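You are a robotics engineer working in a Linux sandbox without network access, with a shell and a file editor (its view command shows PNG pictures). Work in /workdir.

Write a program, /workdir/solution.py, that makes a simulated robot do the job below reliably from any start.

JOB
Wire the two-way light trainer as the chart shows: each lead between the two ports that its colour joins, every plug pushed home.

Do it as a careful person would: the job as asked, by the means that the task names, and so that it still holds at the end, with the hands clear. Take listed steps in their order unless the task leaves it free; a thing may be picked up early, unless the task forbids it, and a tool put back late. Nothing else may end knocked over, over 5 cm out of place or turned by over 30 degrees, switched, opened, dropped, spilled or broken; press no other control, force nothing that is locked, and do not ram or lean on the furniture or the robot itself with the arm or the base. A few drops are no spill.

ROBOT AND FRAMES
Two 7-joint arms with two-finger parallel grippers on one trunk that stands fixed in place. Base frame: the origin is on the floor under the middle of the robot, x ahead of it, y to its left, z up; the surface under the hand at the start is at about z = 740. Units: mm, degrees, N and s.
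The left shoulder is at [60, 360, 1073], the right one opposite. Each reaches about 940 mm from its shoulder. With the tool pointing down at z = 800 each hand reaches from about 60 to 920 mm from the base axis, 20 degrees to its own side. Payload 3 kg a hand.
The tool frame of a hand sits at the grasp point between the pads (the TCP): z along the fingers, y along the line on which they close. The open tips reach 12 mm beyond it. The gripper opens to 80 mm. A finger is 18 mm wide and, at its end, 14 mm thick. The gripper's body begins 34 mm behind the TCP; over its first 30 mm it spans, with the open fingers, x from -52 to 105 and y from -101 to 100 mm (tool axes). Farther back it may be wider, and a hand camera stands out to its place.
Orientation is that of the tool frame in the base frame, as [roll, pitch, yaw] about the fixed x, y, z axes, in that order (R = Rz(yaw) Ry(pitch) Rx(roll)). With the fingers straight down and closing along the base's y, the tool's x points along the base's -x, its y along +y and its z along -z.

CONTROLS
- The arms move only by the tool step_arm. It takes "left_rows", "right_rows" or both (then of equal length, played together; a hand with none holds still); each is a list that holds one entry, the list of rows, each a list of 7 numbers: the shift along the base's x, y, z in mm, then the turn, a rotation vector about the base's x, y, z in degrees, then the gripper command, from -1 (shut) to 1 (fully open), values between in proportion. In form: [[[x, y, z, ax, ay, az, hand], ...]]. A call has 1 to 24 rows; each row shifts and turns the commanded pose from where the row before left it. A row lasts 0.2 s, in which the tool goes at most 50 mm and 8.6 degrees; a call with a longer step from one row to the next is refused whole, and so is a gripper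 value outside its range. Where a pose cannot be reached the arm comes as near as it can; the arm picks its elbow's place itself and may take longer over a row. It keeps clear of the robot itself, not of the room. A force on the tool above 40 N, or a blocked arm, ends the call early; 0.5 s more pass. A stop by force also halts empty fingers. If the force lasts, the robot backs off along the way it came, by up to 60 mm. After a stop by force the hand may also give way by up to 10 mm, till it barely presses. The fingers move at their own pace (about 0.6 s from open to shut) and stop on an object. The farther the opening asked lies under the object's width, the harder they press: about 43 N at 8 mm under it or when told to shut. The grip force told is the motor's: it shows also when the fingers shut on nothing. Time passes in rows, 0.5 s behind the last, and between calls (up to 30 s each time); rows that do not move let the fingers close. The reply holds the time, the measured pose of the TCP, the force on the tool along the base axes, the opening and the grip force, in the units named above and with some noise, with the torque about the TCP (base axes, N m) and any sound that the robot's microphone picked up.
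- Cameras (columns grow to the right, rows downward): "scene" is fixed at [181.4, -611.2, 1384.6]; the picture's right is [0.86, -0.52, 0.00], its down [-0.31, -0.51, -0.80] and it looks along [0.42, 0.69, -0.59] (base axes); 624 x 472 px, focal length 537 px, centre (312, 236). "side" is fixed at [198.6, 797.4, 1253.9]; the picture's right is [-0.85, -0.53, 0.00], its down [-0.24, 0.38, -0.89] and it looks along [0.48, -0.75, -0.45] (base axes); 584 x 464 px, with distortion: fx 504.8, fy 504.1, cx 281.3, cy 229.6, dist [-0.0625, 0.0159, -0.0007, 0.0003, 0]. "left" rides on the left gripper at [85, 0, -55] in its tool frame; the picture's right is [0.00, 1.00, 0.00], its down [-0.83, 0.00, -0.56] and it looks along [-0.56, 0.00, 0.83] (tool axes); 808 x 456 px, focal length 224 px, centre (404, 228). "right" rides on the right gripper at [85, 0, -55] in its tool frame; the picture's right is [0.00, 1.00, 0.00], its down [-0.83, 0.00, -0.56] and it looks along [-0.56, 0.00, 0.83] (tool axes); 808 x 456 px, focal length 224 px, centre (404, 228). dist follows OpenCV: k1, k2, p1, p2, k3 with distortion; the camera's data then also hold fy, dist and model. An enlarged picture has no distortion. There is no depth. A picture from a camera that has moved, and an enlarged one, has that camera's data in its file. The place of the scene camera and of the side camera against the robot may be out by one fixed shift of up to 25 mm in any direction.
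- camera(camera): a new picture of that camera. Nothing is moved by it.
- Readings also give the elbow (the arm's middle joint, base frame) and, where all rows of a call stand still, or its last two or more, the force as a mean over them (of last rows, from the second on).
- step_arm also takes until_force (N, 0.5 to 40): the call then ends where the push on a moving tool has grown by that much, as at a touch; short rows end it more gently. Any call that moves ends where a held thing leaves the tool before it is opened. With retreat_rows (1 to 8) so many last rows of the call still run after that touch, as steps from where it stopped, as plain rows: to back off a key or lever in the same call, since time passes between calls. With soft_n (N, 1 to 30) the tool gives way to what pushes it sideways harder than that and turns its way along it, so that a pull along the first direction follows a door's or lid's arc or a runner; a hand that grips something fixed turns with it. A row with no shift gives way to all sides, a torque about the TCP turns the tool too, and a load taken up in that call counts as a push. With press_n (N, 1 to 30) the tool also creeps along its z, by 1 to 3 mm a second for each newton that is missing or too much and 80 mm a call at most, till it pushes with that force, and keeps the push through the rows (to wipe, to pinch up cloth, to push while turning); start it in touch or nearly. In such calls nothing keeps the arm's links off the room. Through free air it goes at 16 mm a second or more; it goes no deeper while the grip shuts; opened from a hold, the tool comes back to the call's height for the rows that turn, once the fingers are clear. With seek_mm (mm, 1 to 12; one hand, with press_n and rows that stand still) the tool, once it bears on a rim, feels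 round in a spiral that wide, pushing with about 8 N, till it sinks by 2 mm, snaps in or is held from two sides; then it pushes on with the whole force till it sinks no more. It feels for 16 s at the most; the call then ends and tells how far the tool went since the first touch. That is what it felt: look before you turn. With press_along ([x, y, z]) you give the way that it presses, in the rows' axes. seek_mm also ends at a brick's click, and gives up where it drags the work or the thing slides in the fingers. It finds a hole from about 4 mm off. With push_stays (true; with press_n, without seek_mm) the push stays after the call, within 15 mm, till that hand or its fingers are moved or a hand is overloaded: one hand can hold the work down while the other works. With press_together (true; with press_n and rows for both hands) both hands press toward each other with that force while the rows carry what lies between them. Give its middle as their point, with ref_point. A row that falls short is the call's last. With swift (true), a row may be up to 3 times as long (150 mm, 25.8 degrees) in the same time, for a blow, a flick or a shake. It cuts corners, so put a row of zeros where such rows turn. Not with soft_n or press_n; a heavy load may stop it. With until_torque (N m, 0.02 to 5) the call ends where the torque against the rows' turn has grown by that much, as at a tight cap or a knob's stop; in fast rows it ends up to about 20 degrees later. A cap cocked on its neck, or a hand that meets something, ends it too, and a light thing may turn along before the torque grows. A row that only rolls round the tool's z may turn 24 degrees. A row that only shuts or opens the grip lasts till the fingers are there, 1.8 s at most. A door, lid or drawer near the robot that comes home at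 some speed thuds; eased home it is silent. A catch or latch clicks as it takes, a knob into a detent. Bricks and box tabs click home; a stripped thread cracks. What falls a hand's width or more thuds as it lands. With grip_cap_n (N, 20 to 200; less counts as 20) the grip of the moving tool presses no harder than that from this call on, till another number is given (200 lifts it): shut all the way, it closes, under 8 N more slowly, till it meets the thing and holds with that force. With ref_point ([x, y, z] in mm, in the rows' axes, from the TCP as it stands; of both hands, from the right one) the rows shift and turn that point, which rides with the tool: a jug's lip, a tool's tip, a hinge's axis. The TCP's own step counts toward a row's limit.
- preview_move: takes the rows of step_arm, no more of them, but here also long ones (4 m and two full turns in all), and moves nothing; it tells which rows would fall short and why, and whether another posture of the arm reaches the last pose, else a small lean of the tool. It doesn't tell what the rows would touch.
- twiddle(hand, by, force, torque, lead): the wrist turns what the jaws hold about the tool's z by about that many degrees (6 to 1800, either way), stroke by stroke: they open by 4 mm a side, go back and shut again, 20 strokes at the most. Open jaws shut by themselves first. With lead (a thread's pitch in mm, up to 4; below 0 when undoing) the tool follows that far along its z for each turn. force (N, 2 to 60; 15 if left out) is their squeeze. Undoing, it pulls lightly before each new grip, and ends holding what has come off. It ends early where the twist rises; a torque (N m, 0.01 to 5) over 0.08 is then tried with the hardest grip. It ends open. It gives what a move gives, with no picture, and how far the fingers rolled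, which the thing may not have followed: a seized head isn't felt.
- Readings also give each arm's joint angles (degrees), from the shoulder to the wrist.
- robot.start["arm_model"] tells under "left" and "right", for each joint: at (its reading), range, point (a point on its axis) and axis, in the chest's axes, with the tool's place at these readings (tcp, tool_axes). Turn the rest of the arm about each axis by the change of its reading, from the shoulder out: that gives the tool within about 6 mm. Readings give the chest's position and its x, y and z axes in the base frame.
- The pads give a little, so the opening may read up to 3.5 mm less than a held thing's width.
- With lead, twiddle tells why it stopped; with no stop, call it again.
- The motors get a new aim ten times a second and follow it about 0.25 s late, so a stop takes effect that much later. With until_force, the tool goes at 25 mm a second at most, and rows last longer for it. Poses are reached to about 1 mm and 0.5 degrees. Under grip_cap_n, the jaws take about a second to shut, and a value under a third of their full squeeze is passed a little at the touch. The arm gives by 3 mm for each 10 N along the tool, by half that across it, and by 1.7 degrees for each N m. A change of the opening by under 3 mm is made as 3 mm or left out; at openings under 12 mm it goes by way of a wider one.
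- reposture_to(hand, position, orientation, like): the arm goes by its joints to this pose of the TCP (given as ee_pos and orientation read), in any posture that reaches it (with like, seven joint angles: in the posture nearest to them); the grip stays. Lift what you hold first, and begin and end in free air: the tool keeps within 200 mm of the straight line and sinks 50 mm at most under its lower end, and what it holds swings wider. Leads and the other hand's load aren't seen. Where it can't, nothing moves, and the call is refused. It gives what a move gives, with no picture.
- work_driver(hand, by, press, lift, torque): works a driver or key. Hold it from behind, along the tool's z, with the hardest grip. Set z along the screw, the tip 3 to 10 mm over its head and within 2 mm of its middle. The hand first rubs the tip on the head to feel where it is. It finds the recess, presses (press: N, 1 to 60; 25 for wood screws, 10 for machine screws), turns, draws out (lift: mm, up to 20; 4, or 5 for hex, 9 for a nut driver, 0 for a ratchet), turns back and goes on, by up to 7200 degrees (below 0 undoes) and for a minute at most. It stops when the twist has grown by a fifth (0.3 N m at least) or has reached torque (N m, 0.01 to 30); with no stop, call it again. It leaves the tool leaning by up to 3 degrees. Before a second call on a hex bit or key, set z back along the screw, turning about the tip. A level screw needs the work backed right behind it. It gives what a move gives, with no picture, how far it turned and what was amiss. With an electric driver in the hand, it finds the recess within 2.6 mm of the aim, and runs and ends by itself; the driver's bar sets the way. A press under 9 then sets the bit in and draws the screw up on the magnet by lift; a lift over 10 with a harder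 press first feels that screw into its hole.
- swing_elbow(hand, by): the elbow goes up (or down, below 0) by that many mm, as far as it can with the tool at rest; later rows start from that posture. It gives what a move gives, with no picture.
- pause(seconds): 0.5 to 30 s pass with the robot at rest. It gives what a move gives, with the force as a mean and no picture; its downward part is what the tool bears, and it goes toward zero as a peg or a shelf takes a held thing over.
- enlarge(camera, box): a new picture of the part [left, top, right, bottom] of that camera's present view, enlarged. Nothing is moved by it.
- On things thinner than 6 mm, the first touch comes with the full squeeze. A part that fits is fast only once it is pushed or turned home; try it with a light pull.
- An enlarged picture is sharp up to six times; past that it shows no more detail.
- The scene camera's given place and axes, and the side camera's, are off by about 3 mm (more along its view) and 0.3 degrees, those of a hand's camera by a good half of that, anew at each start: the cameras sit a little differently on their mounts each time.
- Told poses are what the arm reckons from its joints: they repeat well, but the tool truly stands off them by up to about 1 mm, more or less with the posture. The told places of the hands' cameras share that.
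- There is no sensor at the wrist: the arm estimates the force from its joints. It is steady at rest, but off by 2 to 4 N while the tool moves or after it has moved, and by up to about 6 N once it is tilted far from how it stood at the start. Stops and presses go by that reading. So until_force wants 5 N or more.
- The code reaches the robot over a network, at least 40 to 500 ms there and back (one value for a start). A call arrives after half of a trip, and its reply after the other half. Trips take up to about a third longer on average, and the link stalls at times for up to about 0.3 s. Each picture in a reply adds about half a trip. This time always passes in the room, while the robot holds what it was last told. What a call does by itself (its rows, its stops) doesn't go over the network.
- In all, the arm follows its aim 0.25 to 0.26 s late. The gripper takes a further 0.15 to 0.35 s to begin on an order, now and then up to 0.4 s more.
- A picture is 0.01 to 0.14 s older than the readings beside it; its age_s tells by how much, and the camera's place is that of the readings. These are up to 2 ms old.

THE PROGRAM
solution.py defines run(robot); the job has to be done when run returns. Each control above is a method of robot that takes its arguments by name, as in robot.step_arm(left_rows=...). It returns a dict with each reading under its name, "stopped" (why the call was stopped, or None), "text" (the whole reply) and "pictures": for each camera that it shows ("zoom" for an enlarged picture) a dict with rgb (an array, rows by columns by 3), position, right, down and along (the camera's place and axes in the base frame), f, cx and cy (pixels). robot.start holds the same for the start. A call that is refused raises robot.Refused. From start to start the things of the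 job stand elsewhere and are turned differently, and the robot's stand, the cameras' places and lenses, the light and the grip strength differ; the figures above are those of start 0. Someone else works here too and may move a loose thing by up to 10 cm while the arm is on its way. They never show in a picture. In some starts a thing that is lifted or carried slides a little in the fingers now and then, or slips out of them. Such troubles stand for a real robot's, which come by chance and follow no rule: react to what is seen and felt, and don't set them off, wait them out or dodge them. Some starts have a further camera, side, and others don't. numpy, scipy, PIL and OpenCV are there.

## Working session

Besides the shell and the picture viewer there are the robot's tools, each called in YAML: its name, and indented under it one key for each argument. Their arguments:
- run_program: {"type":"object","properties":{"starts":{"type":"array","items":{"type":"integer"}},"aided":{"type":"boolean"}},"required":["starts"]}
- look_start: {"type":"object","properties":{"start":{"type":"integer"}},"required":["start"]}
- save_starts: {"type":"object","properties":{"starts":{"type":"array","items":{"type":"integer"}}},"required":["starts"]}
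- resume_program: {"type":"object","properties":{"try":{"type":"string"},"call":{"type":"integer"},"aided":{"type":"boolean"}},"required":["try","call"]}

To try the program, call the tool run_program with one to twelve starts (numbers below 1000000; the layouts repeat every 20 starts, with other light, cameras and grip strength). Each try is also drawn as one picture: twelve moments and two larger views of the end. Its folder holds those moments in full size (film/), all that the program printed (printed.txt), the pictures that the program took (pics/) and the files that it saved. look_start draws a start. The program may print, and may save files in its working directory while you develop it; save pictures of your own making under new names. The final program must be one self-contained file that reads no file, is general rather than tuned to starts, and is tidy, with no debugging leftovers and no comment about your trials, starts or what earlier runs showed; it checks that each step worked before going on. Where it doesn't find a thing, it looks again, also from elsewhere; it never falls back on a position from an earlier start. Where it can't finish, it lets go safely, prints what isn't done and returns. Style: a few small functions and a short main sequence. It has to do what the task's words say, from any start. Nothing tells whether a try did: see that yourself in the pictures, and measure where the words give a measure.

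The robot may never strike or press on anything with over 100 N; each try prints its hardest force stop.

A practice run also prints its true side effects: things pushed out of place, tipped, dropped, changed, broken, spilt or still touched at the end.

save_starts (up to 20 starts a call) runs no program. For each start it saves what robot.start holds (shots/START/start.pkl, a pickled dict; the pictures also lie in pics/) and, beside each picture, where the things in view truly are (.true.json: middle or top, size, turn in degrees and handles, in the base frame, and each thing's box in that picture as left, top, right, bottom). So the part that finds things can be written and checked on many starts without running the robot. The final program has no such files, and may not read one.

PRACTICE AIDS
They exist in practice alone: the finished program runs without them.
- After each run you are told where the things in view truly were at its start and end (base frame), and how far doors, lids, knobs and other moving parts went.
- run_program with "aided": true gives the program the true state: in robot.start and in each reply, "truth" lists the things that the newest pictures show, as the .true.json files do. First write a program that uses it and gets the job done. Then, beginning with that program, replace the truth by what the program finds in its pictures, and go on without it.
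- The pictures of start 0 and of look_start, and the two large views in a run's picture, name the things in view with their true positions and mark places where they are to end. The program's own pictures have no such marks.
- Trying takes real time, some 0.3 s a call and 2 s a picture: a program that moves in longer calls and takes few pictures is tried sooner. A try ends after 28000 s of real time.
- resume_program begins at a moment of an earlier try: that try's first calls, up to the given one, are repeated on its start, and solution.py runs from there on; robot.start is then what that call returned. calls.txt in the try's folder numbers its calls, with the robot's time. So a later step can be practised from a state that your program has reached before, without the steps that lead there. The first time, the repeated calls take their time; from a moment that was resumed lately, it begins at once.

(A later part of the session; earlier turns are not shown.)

View /workdir/tmp/a.jpg

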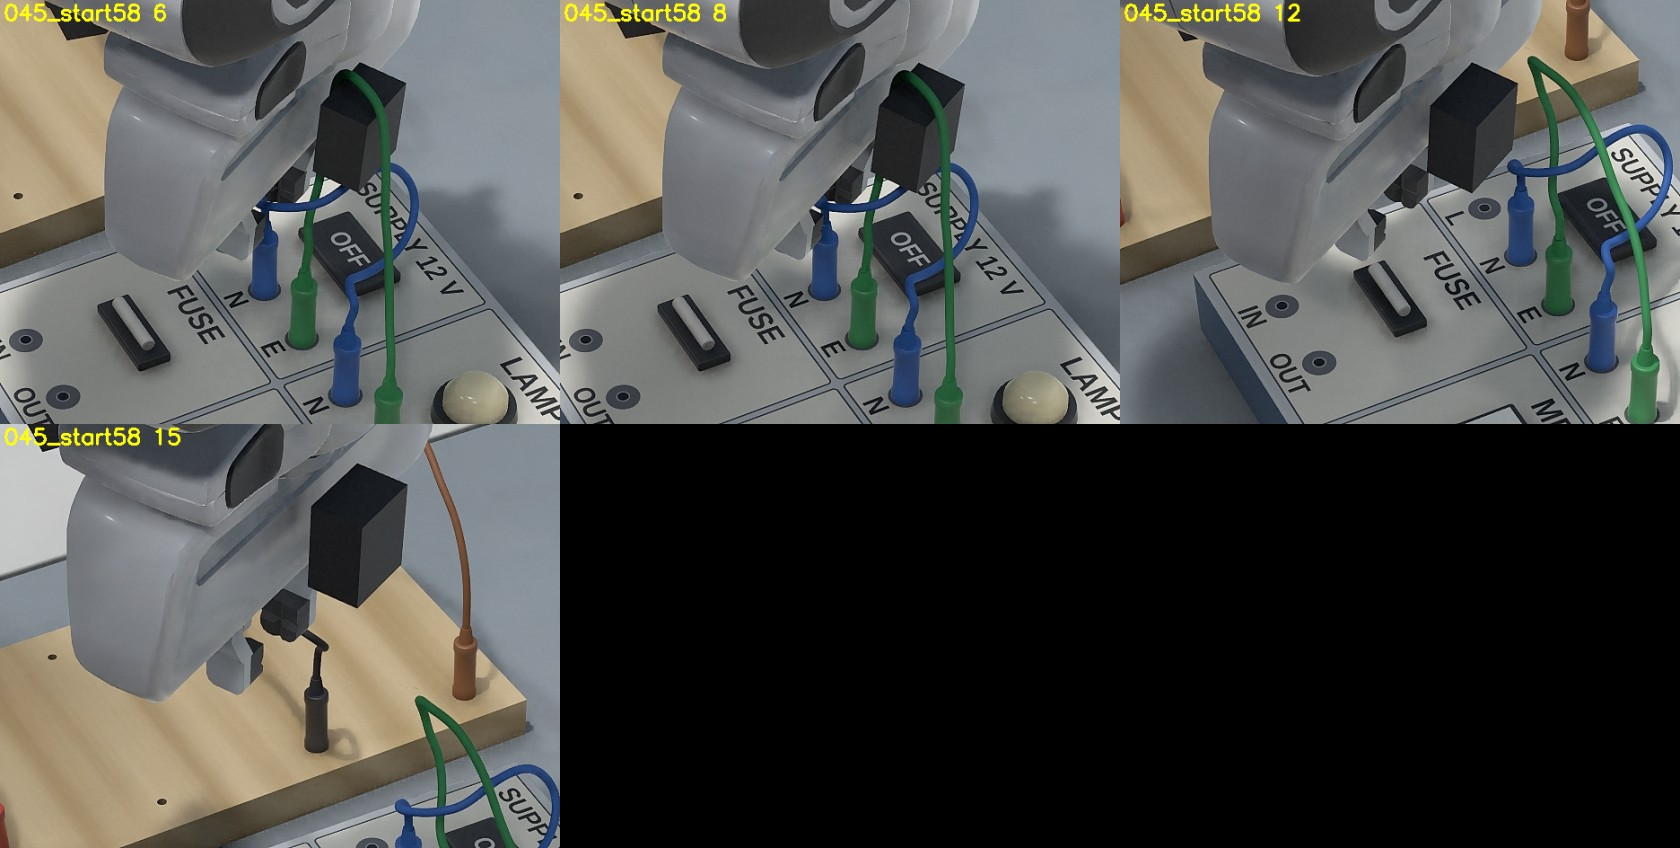

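```bash
cd /workdir && cat src/f_act.py && cat dev/e22.py
```

```text
# ---------------------------------------------------------------- moving a plug

MAX_GAP = 0.9  # a plug whose foot stands higher over its port is not home
DITHER = 1.6 * np.array([(0, 0, 0), (0, 0, 0), (1, 0, 0), (-1, 0, 0), (0, 1, 0), (0, -1, 0)])


class HeldPlug:
    """A plug between a hand's fingers.  Its foot, its point and its swing are kept in the hand's frame."""

    def __init__(self, hand, foot, lean):
        self.hand, self.lean, self.unseen = hand, lean, 0
        self.take(foot)

    def take(self, foot):
        """Shuts the fingers on the plug whose foot is there."""
        hand = self.hand
        hand.grip(0)
        dlog('grip', hand.width, hand.force)
        self.foot, self.swing, self.by_neck = hand.rot.inv().apply(foot - hand.pos), -hand.lean, False
        if not 8.5 < hand.width < 14:
            raise Trouble('the fingers did not shut on the plug')

    @property
    def point(self):
        return self.foot - PIN * swung(self.swing)[0]

    @property
    def tip(self):
        return self.hand.pos + self.hand.rot.apply(self.point)

    @property
    def slide(self):
        """How far it has slid out of the fingers."""
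        return -self.foot @ swung(self.swing)[0] - GRIP_HEIGHT

    @property
    def box(self):
        return self.hand.box_round(self.hand.pos + self.hand.rot.apply([0, 0, 35 + max(self.slide - 6, 0)]), 84)

    def slid_off(self):
        """True once, when the fingers have slid off the barrel and hold the plug by its neck."""
        if self.hand.width < 1:
            raise Trouble('the plug slipped out of the fingers')
        if self.hand.width > 8 or self.by_neck:
            return False
        self.foot, self.by_neck = -(GRIP_HEIGHT + 18) * swung(self.swing)[0], True
        dlog('note', 'slid', self.hand.width)
        return True

    def bring(self, place, **options):
        """Brings the tip to `place`, with the plug as nearly upright as the hand has room and reach for."""
        hand = self.hand
        self.slid_off()
        for lean in np.linspace(np.clip(-self.swing, min(self.lean, -8) - 4, 33), self.lean, 6):
            rot = attitude(hand.yaw, lean)
            if hand.stretch(place - rot.apply(self.point), rot.apply(UP)) < MAX_STRETCH + 4:
                break
        hand.go(place - rot.apply(self.point), rot, **options)

    def pictures(self, *places):
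        box, views = self.box, []
        for place in places:
            self.bring(place, stride=15)
            views.append(self.hand.look(box))
        return views

    def measure(self, views):
        """Takes its pose from the views; False if they do not show it clearly."""
        fit = HeldPlugFit([self.hand.own(view) for view in views], self.foot, self.swing)
        clear = fit.quality > 0.52 or (fit.quality > 0.4 and np.linalg.norm(fit.tip - self.point) < 2.5)
        dlog('fit', clear, fit.swing + self.lean, fit.tip - self.point, fit.quality, self.slide, fit.tip)
        self.unseen = 0 if clear else self.unseen + 1
        if clear:
            self.foot, self.swing = fit.foot, fit.swing
        elif self.unseen > 5:
            raise Trouble('the plug is not seen between the fingers')
        return clear

    def rests_on(self, z):
        """Corrects its distance from the camera, knowing that the tip rests on the level z."""
        sight = self.point - self.hand.eye.origin
        self.foot = self.foot + sight * (z - self.tip[2]) / self.hand.rot.apply(sight)[2]


def grasp(bench, lead, hand, hole, yaw, lean, run_up):
    """Grips the lead's plug that stands in that hole.  The hand comes from behind and bends the arch away."""
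    def path(*offsets):
        return [foot + (GRIP_HEIGHT + rise) * UP - behind * heading(yaw) for behind, rise in offsets]

    call_up(bench, hand)
    foot, hand.opening = bench.holes[hole], 26.0
    start, ready = path((run_up, 32), (40, 32))
    dtag('pre')
    hand.travel(at_height(start, TRAVEL_Z), yaw, lean)
    hand.straighten()
    if not hand.travel(start, yaw, lean) or (run_up > 40 and not hand.glide([ready], 16)):
        raise Trouble('the hand did not get to the plug')
    if hole < len(PORTS):
        found = bench.track(hand.look())
        foot = bench.holes[hole]
    else:
        view = hand.look(hand.box_round(foot + 15 * UP, 70))
        seen, quality = find_standing_plug(view, foot)
        dlog('stand', seen - foot, quality, lead.shows(hand, view, seen))
        found, foot = quality > 0.35 and lead.shows(hand, view, seen), (seen + foot) / 2
    if not found and not any(failed == hole for _, failed, _ in bench.failures):
        raise Trouble('the plug was not seen where it was')
    dtag('grasp')
    way = path((30, 30), (16, 22), (6, 11), (0, 0))
    hand.glide(way, 20)
    dtag('open'); hand.look()
    if np.linalg.norm(hand.pos - way[-1]) > 4:
        raise Trouble('the fingers did not get down to the plug')
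    return HeldPlug(hand, foot, lean)


def pull(plug):
    """Draws a plug out of its hole and makes sure that it has come along."""
    hand, start = plug.hand, plug.hand.pos
    dtag('pull')
    out = hand.go(start + (PIN + 14) * UP, stride=5) or hand.pos[2] > start[2] + 11
    if out and plug.slid_off():
        dtag('slid')
        out = plug.measure(plug.pictures(plug.tip + 16 * UP, plug.tip + 28 * UP))
        if not out:
            hand.glide([start + 20 * UP], 8)
    if not out:
        raise Trouble('the plug did not come out')


def carrying_poses(bench, move, start):
    """The hand's poses on the way round the lead's other plug, for a plug whose foot starts there."""
    count = int(max(abs(move.place_yaw - move.pick_yaw) / 6.4, abs(move.swing) / 10, 12)) + 2
    points, turned = route(start, *bench.holes[[move.target, move.anchor]], move.swing, count)
    yaws = move.pick_yaw + turned * (move.place_yaw - move.pick_yaw)
    return [move.hand.within_reach(point + GRIP_HEIGHT * UP, attitude(yaw, move.lean))
            for point, yaw in zip(points, yaws)]


def carry(plug, poses):
    """Carries the plug through the poses, but not on where its lead pulls tight; gives how many it passed."""
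    hand, passed = plug.hand, 0
    dtag('carry')
    for _ in range(3):
        plug.slid_off()
        lift = max(plug.slide - 4, 0) * UP
        if hand.follow([(pos + lift, rot) for pos, rot in poses[passed:]], stride=12, until_force=9):
            dlog('carried', hand.width, hand.force, np.array(hand.joints))
            return len(poses)
        passed = np.argmin([np.linalg.norm(pos + lift - hand.pos) + 100 * (rot * hand.rot.inv()).magnitude()
                            for pos, rot in poses])
        dlog('note', 'tight', passed, len(poses), hand.pos - poses[0][0], hand.force)
        if np.linalg.norm(hand.force) > 9:
            break
    return passed


def shake_off(hand, start, anchor):
    """Tips the hand forward and draws it back, so that a lead which has caught on its front slides off."""
    low, rot = start + (GRIP_HEIGHT + PIN + 14) * UP, hand.rot
    away, span = unit(at_height(start - anchor, 0)), np.linalg.norm(start - anchor)
    dtag('shake')
    hand.go(low, stride=10)
    if hand.follow([hand.within_reach(low + 10 * away, attitude(hand.yaw, 30))], stride=10, until_force=9):
        hand.creep([low + np.clip(180 - span, 10, 55) * away + 20 * UP], 7)
    hand.go(low, rot, stride=10)


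def find_port(bench, hand, hole, view):
    """Where the view shows the port; if it does not, where the print on the trainer's face puts it."""
    if hole >= len(PORTS):
        return measure_hole(view, bench.holes[hole])
    pixel = measure_port(view, bench.holes[hole])
    if pixel is None:
        dtag('wide')
        if bench.track(hand.look()):
            pixel = measure_port(view, bench.holes[hole])
    port = bench.holes[hole]
    dlog('port', pixel is not None, 0 if pixel is None else view.on_level(pixel, port[2]) - port)
    return port if pixel is None else view.on_level(pixel, port[2])


def aim(bench, plug, hole, anchor):
    """Measures the held plug and its port in pictures from several heights; gives the port's place."""
    over = bench.holes[hole] + 19 * UP
    up = UP + 0.45 * unit(at_height(bench.holes[anchor] - over, 0))  # keeps the lead slack
    plug.slid_off()
    dtag('first')
    views = plug.pictures(over + 15 * up, over)
    clear = plug.measure(views)
    port = find_port(bench, plug.hand, hole, views[-1])
    dtag('higher')
    if not clear and not plug.measure(plug.pictures(over + 44 * up, over + 30 * up)):
        plug.measure(plug.pictures(over + 8 * up, port + 8 * UP))
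    plug.bring(port + 8 * UP, stride=15)
    return port


def enter(plug, port, depth):
    """Lowers the tip into the port; gives how deep it got."""
    dtag('enter')
    for _ in range(3):
        plug.bring(port + 3 * UP)
        if np.linalg.norm((plug.tip - port)[:2]) < 0.5:
            break
    if np.linalg.norm((plug.tip - port)[:2]) > 3:
        raise Trouble('the hand did not get to the port')
    plug.bring(port - depth * UP, stride=2.5, until_force=12)
    dlog('enter', port[2] - plug.tip[2], (plug.tip - port)[:2], plug.hand.force)
    return port[2] - plug.tip[2]


def set_upright(plug, port):
    """Swings a plug that has turned between the pads back again, with its tip pressed into the port's mouth."""
    hand = plug.hand
    enter(plug, port, 2.0)
    tip, lean, tilt = plug.tip, hand.lean, plug.swing + hand.lean
    axis = swung(plug.swing)[0]
    arm = (PIVOT - plug.point) @ axis
    pivot = plug.point + arm * axis
    poses = []
    for part in np.linspace(0.2, 1, 5):
        rot, rest = attitude(hand.yaw, lean + part * (plug.lean - lean)), np.radians((1 - part) * tilt)
        poses.append((tip + arm * (np.cos(rest) * UP + np.sin(rest) * heading(hand.yaw)) - rot.apply(pivot), rot))
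    dtag('upright')
    hand.press(poses, 7)
    dlog('note', 'upright', tilt, lean, hand.force)
    hand.go(hand.pos + 22 * UP, stride=6)
    plug.foot, plug.swing = pivot - (arm - PIN) * swung(-plug.lean)[0], -plug.lean


def regrip(plug, port):
    """Stands an entered plug that has slid in the fingers in its port, and grips it lower down."""
    hand = plug.hand
    plug.bring(port - 11 * UP, stride=2.5, until_force=6)
    foot = at_height(port, plug.tip[2] + PIN)
    dtag('regrip'); dlog('note', 'regrip', plug.slide, foot[2] - port[2])
    hand.grip(20.0)
    hand.follow([(foot + GRIP_HEIGHT * UP, attitude(hand.yaw, plug.lean))], stride=5)
    plug.take(foot)


def push_home(plug, port):
    """Pushes an entered plug down till it sits on its port; where it binds, the hand sways while it presses."""
    hand = plug.hand
    hand.heard = ''
    start, sway = hand.pos, heading(hand.yaw)
    inward = unit(at_height(hand.shoulder - start, 0))  # the arm gives outward as it pushes
    way = PIN + 10 + plug.tip[2] - port[2]
    dtag('push')
    hand.follow([(start + 0.5 * way * -UP + 1.5 * inward, hand.rot), (start - way * UP + 1.8 * inward, hand.rot)],
                stride=2.5, until_force=26)
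    for step, shift in enumerate((2, -4, 5.5, -7, 8, -9, None)):
        dtag('seat')
        depth, gap = port[2] - plug.tip[2], seat_gap(hand.look(plug.box), port)
        dlog('push', depth, 'none' if gap is None else gap, bool(hand.reply['stopped']), hand.force, 'snap' in hand.heard)
        if ('snap' in hand.heard and depth > PIN - 1.5) if gap is None else gap < MAX_GAP:
            return True
        if shift is None or depth < 7 or (gap is None and depth > PIN + 2):
            return False
        dtag('wiggle')
        hand.press([(hand.pos + shift * part * np.copysign(1, sway @ inward) * sway, hand.rot)
                    for part in (0.25, 0.5, 0.75, 1, 1)], 21 + step)


def insert(bench, plug, hole, anchor):
    """Puts the held plug into a hole; False if several tries fail."""
    hand = plug.hand
    for attempt, dither in enumerate(DITHER):
        port = aim(bench, plug, hole, anchor)
        for _ in range(3):
            if abs(plug.swing + hand.lean) > 4 or (attempt and abs(plug.swing + plug.lean) > 10):
                set_upright(plug, port)
                port = aim(bench, plug, hole, anchor)
        depth = enter(plug, port + hand.rot.apply(dither), 7.0)
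        if depth > 3 and (plug.by_neck or plug.slide > 7):
            regrip(plug, port)
        if depth > 3 and (push_home(plug, port) if hole < len(PORTS) else hand.glide([hand.pos - 9 * UP], 12)):
            return True
        dtag('miss'); hand.look(plug.box)
        if depth < -1.2:
            plug.rests_on(port[2])
        hand.go(hand.pos + (port[2] + 14 - plug.tip[2]) * UP, stride=6)
    return False


def other_yaw(bench, lead, move):
    """The best yaw at the move's port that is not far from the hand's present one."""
    yaws, cost, _ = Planner(bench, lead).stance_towards(move.hand, move.target, move.anchor)
    return yaws[(cost[LEANS == move.lean] + strain(np.abs(yaws - move.hand.yaw), 30, 60)).argmin()]


def withdraw(bench, hand):
    """Lets go and rises clear of the leads, feeling for any that has caught on a finger or the camera."""
    def rise(z, force):
        return hand.creep([at_height(hand.pos, z)], max(force + min(hand.force[2] + 3, 0), 5))

    dtag('release')
    hand.go(hand.pos + 4 * UP)
    if hand.pos[2] < bench.trainer[2] + 60 and not rise(bench.trainer[2] + 62, 6.5):
        hand.go(hand.pos - 8 * UP)
    low, back, left = hand.pos, -heading(hand.yaw), heading(hand.yaw + 90)
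    ways = (RUN_UPS[0] * back, 0 * back, 50 * left, -50 * left, -45 * back, RUN_UPS[-1] * back)
    for force, shift in itertools.product((6.5, 9, 14), ways):
        hand.creep([low + shift, low + shift + 6 * UP], force + 2)
        if hand.force[2] > -force and rise(TRAVEL_Z - 45, force):
            return
        dlog('note', 'caught', hand.pos - low, hand.force); dtag('caught'); hand.look()
        hand.go(at_height(hand.pos, min(low[2], hand.pos[2])), stride=10)
    raise Snagged('a lead hangs on the %s hand' % hand.name)


def deliver(bench, lead, plug, move):
    """Takes the held plug to its port, or else back to where it came from."""
    hand, poses = plug.hand, carrying_poses(bench, move, bench.holes[move.source])
    lead.holes, plug.lean = frozenset([move.anchor]), move.lean
    passed = carry(plug, poses)
    if passed < len(poses):
        hand.follow(poses[1:passed][::-1], stride=12)
        shake_off(hand, *bench.holes[[move.source, move.anchor]])
        passed = carry(plug, poses)
    home = passed == len(poses) and insert(bench, plug, move.target, move.anchor)
    if passed == len(poses) and not home:
        bench.failures.append((hand, move.target, hand.yaw))
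        yaw = other_yaw(bench, lead, move)
        dlog('note', 'reyaw', hand.yaw, yaw)
        hand.follow([(hand.pos + 25 * UP, hand.rot), (hand.pos + 25 * UP, attitude(yaw, move.lean))])
        home = insert(bench, plug, move.target, move.anchor)
    if home:
        lead.holes, lead.twist = lead.holes | {move.target}, move.twist
        return
    dlog('note', 'back', passed)
    hand.follow(poses[1:passed][::-1], stride=12)
    lead.holes |= {move.source}
    if not insert(bench, plug, move.source, move.anchor):
        plug.bring(bench.holes[move.source] - 5 * UP, stride=2.5, until_force=6)
    raise Trouble('the plug had to go back')


@contextlib.contextmanager
def working(bench, lead, hand, hole=None, yaw=0.0):
    """Whatever happens to a lead's plug in there, the hand lets go and gets clear.  A failed stance is noted."""
    try:
        yield
    except Trouble:
        bench.failures.append((hand, hole, yaw))
        raise
    finally:
        lead.lost = hand.pos
        hand.grip(24.0 if hand.width > 1 else 50.0)
        withdraw(bench, hand)
        dtag('after'); hand.look()


def move_plug(bench, lead, move):
    """Takes one of a lead's plugs from its hole to a port."""
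    dlog('MOVE', lead.name, move.hand.name, np.array(move[1:4]), np.array(move[4:]).round())
    with working(bench, lead, move.hand, move.source, move.pick_yaw):
        plug = grasp(bench, lead, move.hand, move.source, move.pick_yaw, move.lean, move.run_up)
        pull(plug)
        deliver(bench, lead, plug, move)


def withdraw(bench, hand):
    """Lets go and rises clear of the leads, feeling for any that has caught on a finger or the camera."""
    def rise(z, force):
        return hand.pos[2] > z or hand.creep([at_height(hand.pos, z)], max(force + min(hand.force[2] + 3, 0), 5))

    dtag('release')
    low, frame = hand.pos, np.array([-heading(hand.yaw), heading(hand.yaw + 90), UP])
    hand.go(hand.pos + 4 * UP)
    for force, way in itertools.product((6.5, 9, 14), ESCAPES):
        way = low + np.array(way) @ frame
        hand.creep([*way, way[-1] + 6 * UP], force + 2); peek(hand)
        if hand.force[2] > -force and rise(TRAVEL_Z - 45, force):
            return
        dlog('note', 'caught', frame @ (hand.pos - low), hand.force); peek(hand)
        hand.creep([*way[:-1][::-1], low][-2:], force + 2)
    raise Snagged('a lead hangs on the %s hand' % hand.name)

ESCAPES = (((0, 0, 33), (40, 0, 33)), ((18, 0, 0), (18, -45, 0), (40, -45, 15)), ((18, 0, 0), (18, 45, 0), (40, 45, 15)))

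def peek(hand):
    global SCENE
    SCENE = globals().get('SCENE') or View(hand.robot.camera(camera='scene')['pictures']['scene'])
    u, v = SCENE.project(hand.pos + 30 * UP + 30 * heading(hand.yaw))
    dtag('peek'); hand.robot.enlarge(camera='scene', box=[int(u - 70), int(v - 56), int(u + 70), int(v + 56)])

def run(robot):
    bench = restore(robot)
    hand = min(bench.hands, key=lambda h: h.pos[2]); hand.opening = 24.0
    withdraw(bench, hand); peek(hand)
    print([l[l.index(']') + 7:] for l in _LOG if 'note' in l])
```

```bash
cd /workdir && cat src/a_base.py && cat src/h_job.py
```

```text
"""Wires the two-way light trainer as its chart shows.

A lead is walked from its rack to its ports one plug at a time, so that its other plug always
stands in a hole.  Everything is measured with the hand cameras.
"""
import contextlib
import functools
import heapq
import itertools
from collections import namedtuple

import cv2
import numpy as np
from scipy import ndimage
from scipy.optimize import least_squares, linear_sum_assignment
from scipy.spatial import cKDTree
from scipy.spatial.transform import Rotation as Rot

UP = np.array([0.0, 0.0, 1.0])
TABLE_Z = 740.0

# The trainer: its ports in its own frame (x away from the robot, y to the left).
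PORT_NAMES = ['SUPPLY L', 'SUPPLY N', 'SUPPLY E', 'LAMP N', 'LAMP E', 'LAMP L', 'UPSTAIRS L1',
              'UPSTAIRS L2', 'UPSTAIRS COM', 'FUSE IN', 'FUSE OUT', 'METER IN', 'METER OUT',
              'DOWNSTAIRS L1', 'DOWNSTAIRS L2', 'DOWNSTAIRS COM']
PORTS = np.array([(55, y) for y in (148, 112, 76, 36, 0, -36, -76, -112, -148)]
                 + [(-55, y) for y in (132, 92, 20, -20, -76, -112, -148)], float)
PORT_RADIUS = 7.5
PANEL_HEIGHT = 40.0
FACE = ((-82, 138), (-170, 170))

# A rack: its top and its holes in its own frame.
RACK_SIZE = np.array([305.0, 170.0])
RACK_HOLES = np.array([(x, y) for x in (-127.5, -42.5, 42.5, 127.5) for y in (-65, 65)])
RACK_HEIGHT = 22.0

# The chart: an A3 sheet that leans back and shows the ports as dots.
CHART_SCALE = 1.135
CHART_HALF_WIDTH = 210.0

# The hand, in its own frame.
FINGERTIP = np.array([0.0, 0.0, 12.0])
FREE_SIGHT = np.array([-0.35, 0.0, 0.94])
WRIST_ANGLES = np.arange(-195.0, 106.0, 12.0)
MAX_STRETCH = 712.0
TRAVEL_Z = 985.0


class Trouble(Exception):
    """A step did not work."""


class Snagged(Exception):
    """A lead hangs on a hand, which therefore has to stay where it is."""


def unit(v):
    return v / np.linalg.norm(v, axis=-1, keepdims=True)


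def turn2(angle):
    return np.array([[np.cos(angle), -np.sin(angle)], [np.sin(angle), np.cos(angle)]])


def wrap(degrees):
    return (degrees + 180) % 360 - 180


def bearing(v):
    return np.degrees(np.arctan2(v[..., 1], v[..., 0]))


def at_height(xy, z):
    xy = np.asarray(xy, float)[..., :2]
    return np.concatenate([xy, np.full(xy.shape[:-1] + (1,), float(z))], axis=-1)


def heading(yaw):
    yaw = np.radians(yaw)
    return np.stack([np.cos(yaw), np.sin(yaw), 0 * yaw], axis=-1)


def tool_axes(yaw, lean):
    """A hand's axes as rows: fingers down, the camera looking towards `yaw`, its side raised by `lean`."""
    yaw, lean = np.broadcast_arrays(yaw, np.radians(lean))
    back, cos, sin = -heading(yaw), np.cos(lean)[..., None], np.sin(lean)[..., None]
    return np.stack([cos * back + sin * UP, heading(yaw + 90), sin * back - cos * UP], axis=-2)


def attitude(yaw, lean=0.0):
    return Rot.from_matrix(tool_axes(yaw, lean).T)


def lattice(*ranges):
    """All combinations of values from (half width, step) ranges round zero."""
    axes = [np.arange(-round(half / step), round(half / step) + 1) * step for half, step in ranges]
    return np.stack(np.meshgrid(*axes, indexing='ij'), axis=-1).reshape(-1, len(axes))


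def placed(points, pose):
    """Points of a level thing in the base frame, for its pose: x, y, z of its top and its turn."""
    return at_height(points @ turn2(pose[3]).T + pose[:2], pose[2])


def tint(rgb, white):
    """A colour as three numbers that change little with the light."""
    red, green, blue = np.moveaxis(np.log(150 * rgb / white + 4), -1, 0)
    return np.stack([red - green, green - blue, 0.6 * np.maximum.reduce([red, green, blue])], axis=-1)


class View:
    """A picture with its camera's place in the base frame."""

    def __init__(self, picture, mount=np.zeros(6), pixels=True):
        self.picture = picture
        self.rgb = np.asarray(picture['rgb'], np.float32) if pixels else None
        told = np.array([picture['right'], picture['down'], picture['along']], float)
        self.axes = Rot.from_rotvec(mount[3:], degrees=True).as_matrix() @ told
        self.origin = np.asarray(picture['position'], float) + mount[:3] @ told
        self.f = picture['f']
        self.centre = np.array([picture['cx'], picture['cy']], float)

    def project(self, points):
        v = (np.asarray(points, float) - self.origin) @ self.axes.T
        return self.centre + self.f * v[..., :2] / np.maximum(v[..., 2:], 1e-3)

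    def rays(self, pixels):
        v = (np.asarray(pixels, float) - self.centre) / self.f
        return unit(v @ self.axes[:2] + self.axes[2])

    def on_level(self, pixels, z):
        rays = self.rays(pixels)
        return self.origin + rays * (z - self.origin[2]) / rays[..., 2:]

    def read(self, pixels, image=None):
        """Interpolated picture values; NaN outside the picture."""
        image = self.rgb if image is None else image
        flat = np.clip(np.reshape(pixels, (-1, 2)) - 0.5, -9, 9999).astype(np.float32)
        count = len(flat)
        grid = np.pad(flat, ((0, -count % 256), (0, 0))).reshape(-1, 256, 2)
        values = cv2.remap(image, grid, None, cv2.INTER_LINEAR, borderValue=(np.nan,) * 4)
        return values.reshape(grid.shape[0] * 256, -1)[:count].reshape(
            np.shape(pixels)[:-1] + image.shape[2:])

    def sample(self, points, image=None):
        return self.read(self.project(points), image)

    def from_above(self, low, high, z, step=1.0):
        """The level z as a map: index [i, j] lies at low + step * (i, j)."""
        grid = np.mgrid[low[0]:high[0]:step, low[1]:high[1]:step].transpose(1, 2, 0)
        return self.sample(at_height(grid, z))


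class Hand:
    """One arm with its gripper and camera."""

    def __init__(self, robot, name):
        self.robot, self.name = robot, name
        self.side = 1 if name == 'left' else -1
        self.shoulder = np.add(robot.start['arm_model'][name]['point'][0], robot.start['chest position'])
        self.perch = np.array([430.0, self.side * 430.0, 1060.0])  # where it waits
        self.mount = np.zeros(6)
        self.white = np.ones(3)
        self.opening = 80.0
        self.heard = ''
        self.take(robot.start)
        picture, inward = robot.start['pictures'][name], self.rot.inv().apply
        self.camera = {key: inward(picture[key]) for key in ('right', 'down', 'along')}  # in the hand's own frame
        self.camera['position'] = inward(picture['position'] - self.pos)
        self.eye = self.own(View(picture))

    def take(self, reply):
        self.reply = reply
        self.heard += reply.get('heard') or ''
        self.pos = np.array(reply[self.name + '_ee_pos'], float)
        self.rot = Rot.from_euler('xyz', reply[self.name + '_orientation'], degrees=True)
        self.force = np.array(reply[self.name + '_contact_force'], float)
        self.width = reply[self.name + '_grip_width']
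        self.joints = reply[self.name + '_joint angles']

    def own(self, view):
        """One of its camera's views, in the hand's own frame."""
        return View({**view.picture, **self.camera}, self.mount)

    def yaw_for(self, pos, wrist):
        """The yaw at `pos` for that angle of the last joint."""
        return bearing(pos - self.shoulder) + self.side * wrist

    @property
    def yaw(self):
        """The present yaw, counted so that the wrist can turn straight on to any other."""
        middle = self.yaw_for(self.pos, np.mean(WRIST_ANGLES))
        return middle + wrap(bearing(self.rot.apply([0, 1, 0])) - 90 - middle)

    @property
    def lean(self):
        return np.degrees(np.arcsin(self.rot.apply([1, 0, 0])[2]))

    def stretch(self, pos, pointing):
        """How far the wrist is from the shoulder with the fingers there, pointing that way."""
        arm = pos - 210 * pointing - self.shoulder
        along = (arm * pointing).sum(axis=-1)
        return np.hypot(along, np.linalg.norm(arm - along[..., None] * pointing, axis=-1) - 88)

    def within_reach(self, pos, rot):
        """That pose, drawn in towards the shoulder if the arm would not reach it."""
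        excess = max(self.stretch(pos, rot.apply(UP)) - MAX_STRETCH, 0)
        return pos - 1.1 * excess * unit(at_height(pos - self.shoulder, 0)), rot

    def play(self, steps, **options):
        """Plays rows of shift and turn; False if the arm was stopped on the way."""
        rows = [[float(v) for v in step] + [self.opening / 40 - 1] for step in steps]
        for first in range(0, len(rows), 24):
            self.take(self.robot.step_arm(**{self.name + '_rows': [rows[first:first + 24]]}, **options))
            if self.reply['stopped']:
                return False
        return True

    def follow(self, poses, stride=40.0, **options):
        steps, pos, rot = [], self.pos, self.rot
        for next_pos, next_rot in poses:
            step = np.r_[next_pos - pos, (next_rot * rot.inv()).as_rotvec(degrees=True)]
            count = int(max(np.linalg.norm(step[:3]) / stride, np.linalg.norm(step[3:]) / 8.4)) + 1
            steps += [step / count] * count
            pos, rot = np.asarray(next_pos, float), next_rot
        return self.play(steps, **options)

    def go(self, pos, rot=None, **options):
        return self.follow([(pos, self.rot if rot is None else rot)], **options)

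    def travel(self, pos, yaw, lean=0.0):
        """Goes to a pose over the leads: up, across and down.  False if it did not get there."""
        first = np.r_[self.pos[:2], max(self.pos[2], TRAVEL_Z), self.yaw, self.lean]
        last = np.r_[pos[:2], max(pos[2], TRAVEL_Z), yaw, lean]
        count = int(max(np.linalg.norm((last - first)[:3]) / 45, np.linalg.norm((last - first)[3:]) / 8.2)) + 1
        poses = [(q[:3], attitude(*q[3:])) for q in np.linspace(first, last, count + 1)] + [(pos, attitude(yaw, lean))]
        self.follow([self.within_reach(*pose) for pose in poses], stride=46)
        return self.is_at(*poses[-1])

    def straighten(self):
        """Undoes the twist that the upper arm gathers as the hand turns to and fro."""
        if abs(self.joints[2]) < 25:
            return
        self.go(*self.within_reach(at_height(self.pos, 1070), self.rot))
        outward = bearing(self.pos - self.shoulder)
        like = [-self.side * outward, 20, 0, 110, 0, 50, self.side * (self.yaw - outward)]
        try:
            self.take(self.robot.reposture_to(hand=self.name, position=self.pos.tolist(), like=[float(v) for v in like],
                                              orientation=self.rot.as_euler('xyz', degrees=True).tolist()))
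        except self.robot.Refused as refusal:
            dlog('note', 'refused', refusal)
        dlog('straight', np.array(self.joints), self.reply['stopped'])

    def is_at(self, pos, rot):
        return np.linalg.norm(self.pos - pos) < 12 and (self.rot * rot.inv()).magnitude() < 0.05

    def glide(self, points, force):
        """Goes through the points slowly; False if it met that force on the way."""
        return self.follow([self.within_reach(point, self.rot) for point in points], stride=10, until_force=force)

    def creep(self, points, force):
        """The same more slowly still, so that it stops before a taut lead draws a plug."""
        return self.follow([self.within_reach(point, self.rot) for point in points], stride=2.4, until_force=force)

    def press(self, poses, force):
        """Goes through the poses in small steps while it presses down with that force."""
        return self.follow([(self.pos, self.rot)] * 3 + poses, stride=1.6, press_n=force, press_along=[0, 0, -1])

    def grip(self, opening):
        self.opening = opening
        self.play([np.zeros(6)])

    def rest(self, seconds):
        self.take(self.robot.pause(seconds=seconds))

    def box_round(self, target, height):
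        """The part of the camera's picture that shows `height` mm at `target`."""
        spot = self.rot.inv().apply(target - self.pos)
        size = np.array(self.eye.rgb.shape[1::-1])
        part = size * min(1.0, self.eye.f * height / np.linalg.norm(spot - self.eye.origin) / size[1])
        corner = np.clip(self.eye.project(spot) - part / 2, 0, size - part)
        return [int(v) for v in (*corner, *(corner + part))]

    def look(self, box=None):
        reply = self.robot.camera(camera=self.name) if box is None else self.robot.enlarge(camera=self.name, box=box)
        self.heard += reply.get('heard') or ''
        place = self.pos + self.rot.apply(self.camera['position'])  # so that sight and motion share one frame
        return View({**reply['pictures'][self.name if box is None else 'zoom'], 'position': place}, self.mount)

    def look_from(self, target, yaw, lean, distance, height):
        """Brings `target` into the part of the picture that the fingers leave free, and looks."""
        self.travel(target - attitude(yaw, lean).apply(self.eye.origin + distance * FREE_SIGHT), yaw, lean)
        return self.look(self.box_round(target, height))


# ---------------------------------------------------------------- the job

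def wire(bench, lead, goal):
    """Walks a lead to those ports.  Where a step fails, it looks again and plans anew."""
    for _ in range(7):
        try:
            if len(lead.holes) < 2:
                fetch(bench, lead, goal)
            for move in Planner(bench, lead).walk(lead.holes, goal, lead.twist)[1]:
                move_plug(bench, lead, move)
            return
        except Trouble as trouble:
            print('%s: %s' % (lead.name, trouble))
            dlog('note', 'trouble', trouble)
            look_again(bench)
            lead.holes = frozenset(hole for hole in lead.holes if stands_in(bench, lead, hole))


def inspect(bench, owners):
    """Looks at the ports from several sides: those that never show their lead's plug home, and those seen empty."""
    doubtful, empty = set(owners), set()
    for hand in bench.hands:
        for yaw, lean in ((0, -24), (-35, -24), (35, -24), (-65, -24), (18, -12), (65, -24), (-18, -12)):
            half = [port for port in doubtful - empty if (PORTS[port, 1] >= 0) == (hand.side > 0)]
            if not half:
                break
            call_up(bench, hand)
            dtag('audit')
            view = hand.look_from(bench.holes[half].mean(axis=0), hand.side * yaw, lean, 300, 170)
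            bench.track(view)
            for port in half:
                foot = bench.holes[port]
                gap, seen = seat_gap(view, foot), owners[port].shows(hand, view, foot)
                if seen and gap is not None and gap < MAX_GAP:
                    doubtful.remove(port)
                elif not seen and measure_port(view, foot, 31) is not None:
                    empty.add(port)
            dlog('looked', hand.name, yaw, sorted(doubtful & set(half)), sorted(empty))
    dlog('audit', sorted(doubtful), sorted(empty))
    return doubtful - empty, empty


def press_again(bench, lead, port):
    """Presses on the top of a plug that stands in its port, with the fingers shut."""
    anchor, = lead.holes - {port}
    planner = Planner(bench, lead)
    hand = min(bench.hands, key=lambda hand: planner.best_stance(hand, port, anchor)[0])
    _, yaw, lean, _ = planner.best_stance(hand, port, anchor)
    dlog('MOVE', lead.name, hand.name, np.array([port, port, anchor]), np.array([yaw, yaw, lean]).round())
    call_up(bench, hand)
    hand.opening = 0.0
    top, back = bench.holes[port] + PLUG_HEIGHT * UP - attitude(yaw, lean).apply(FINGERTIP), -heading(yaw)
    dtag('thumb')
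    if hand.travel(top + 60 * back + 90 * UP, yaw, lean):
        hand.glide([top + 45 * back + 50 * UP, top + 16 * back + 24 * UP, top + 14 * UP], 12)
        dtag('open'); hand.look(); dlog('note', 'over', hand.pos - top, hand.force)
        if np.linalg.norm((hand.pos - top)[:2]) < 4:
            hand.follow([(top - 16 * UP, hand.rot)], stride=2.5, until_force=24)
            hand.look(); dlog('note', 'thumb', hand.pos - top, hand.force)
    bench.failures.append((hand, port, yaw))
    withdraw(bench, hand)


def finish(bench):
    """Checks every plug and mends what is amiss; gives what is still not done in the end."""
    for rounds_left in (3, 2, 1, 0):
        owners = {port: lead for lead in bench.leads if lead.holes == lead.ports for port in lead.ports}
        loose, empty = inspect(bench, owners)
        for port in empty:
            owners[port].holes, owners[port].lost = owners[port].holes - {port}, bench.holes[port]
        unwired = [lead for lead in bench.leads if lead.holes != lead.ports]
        if not (loose or unwired) or not rounds_left:
            return (['the plug in %s is not seen home' % PORT_NAMES[port] for port in loose]
                    + [lead.name + ' is not wired' for lead in unwired])
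        for port in loose:
            if owners[port] not in unwired:
                press_again(bench, owners[port], port)
        for lead in unwired:
            wire(bench, lead, lead.ports)


def run(robot):
    hands = [Hand(robot, 'left'), Hand(robot, 'right')]
    try:
        bench = survey(robot, hands)
        for lead, goal in best_order(bench):
            wire(bench, lead, goal)
        undone = finish(bench)
        for hand in hands:
            park(hand)
    except (Trouble, Snagged) as trouble:
        undone = [str(trouble)]
    print('Not done: ' + '; '.join(undone) if undone else 'Done: every lead is in its ports.')
```

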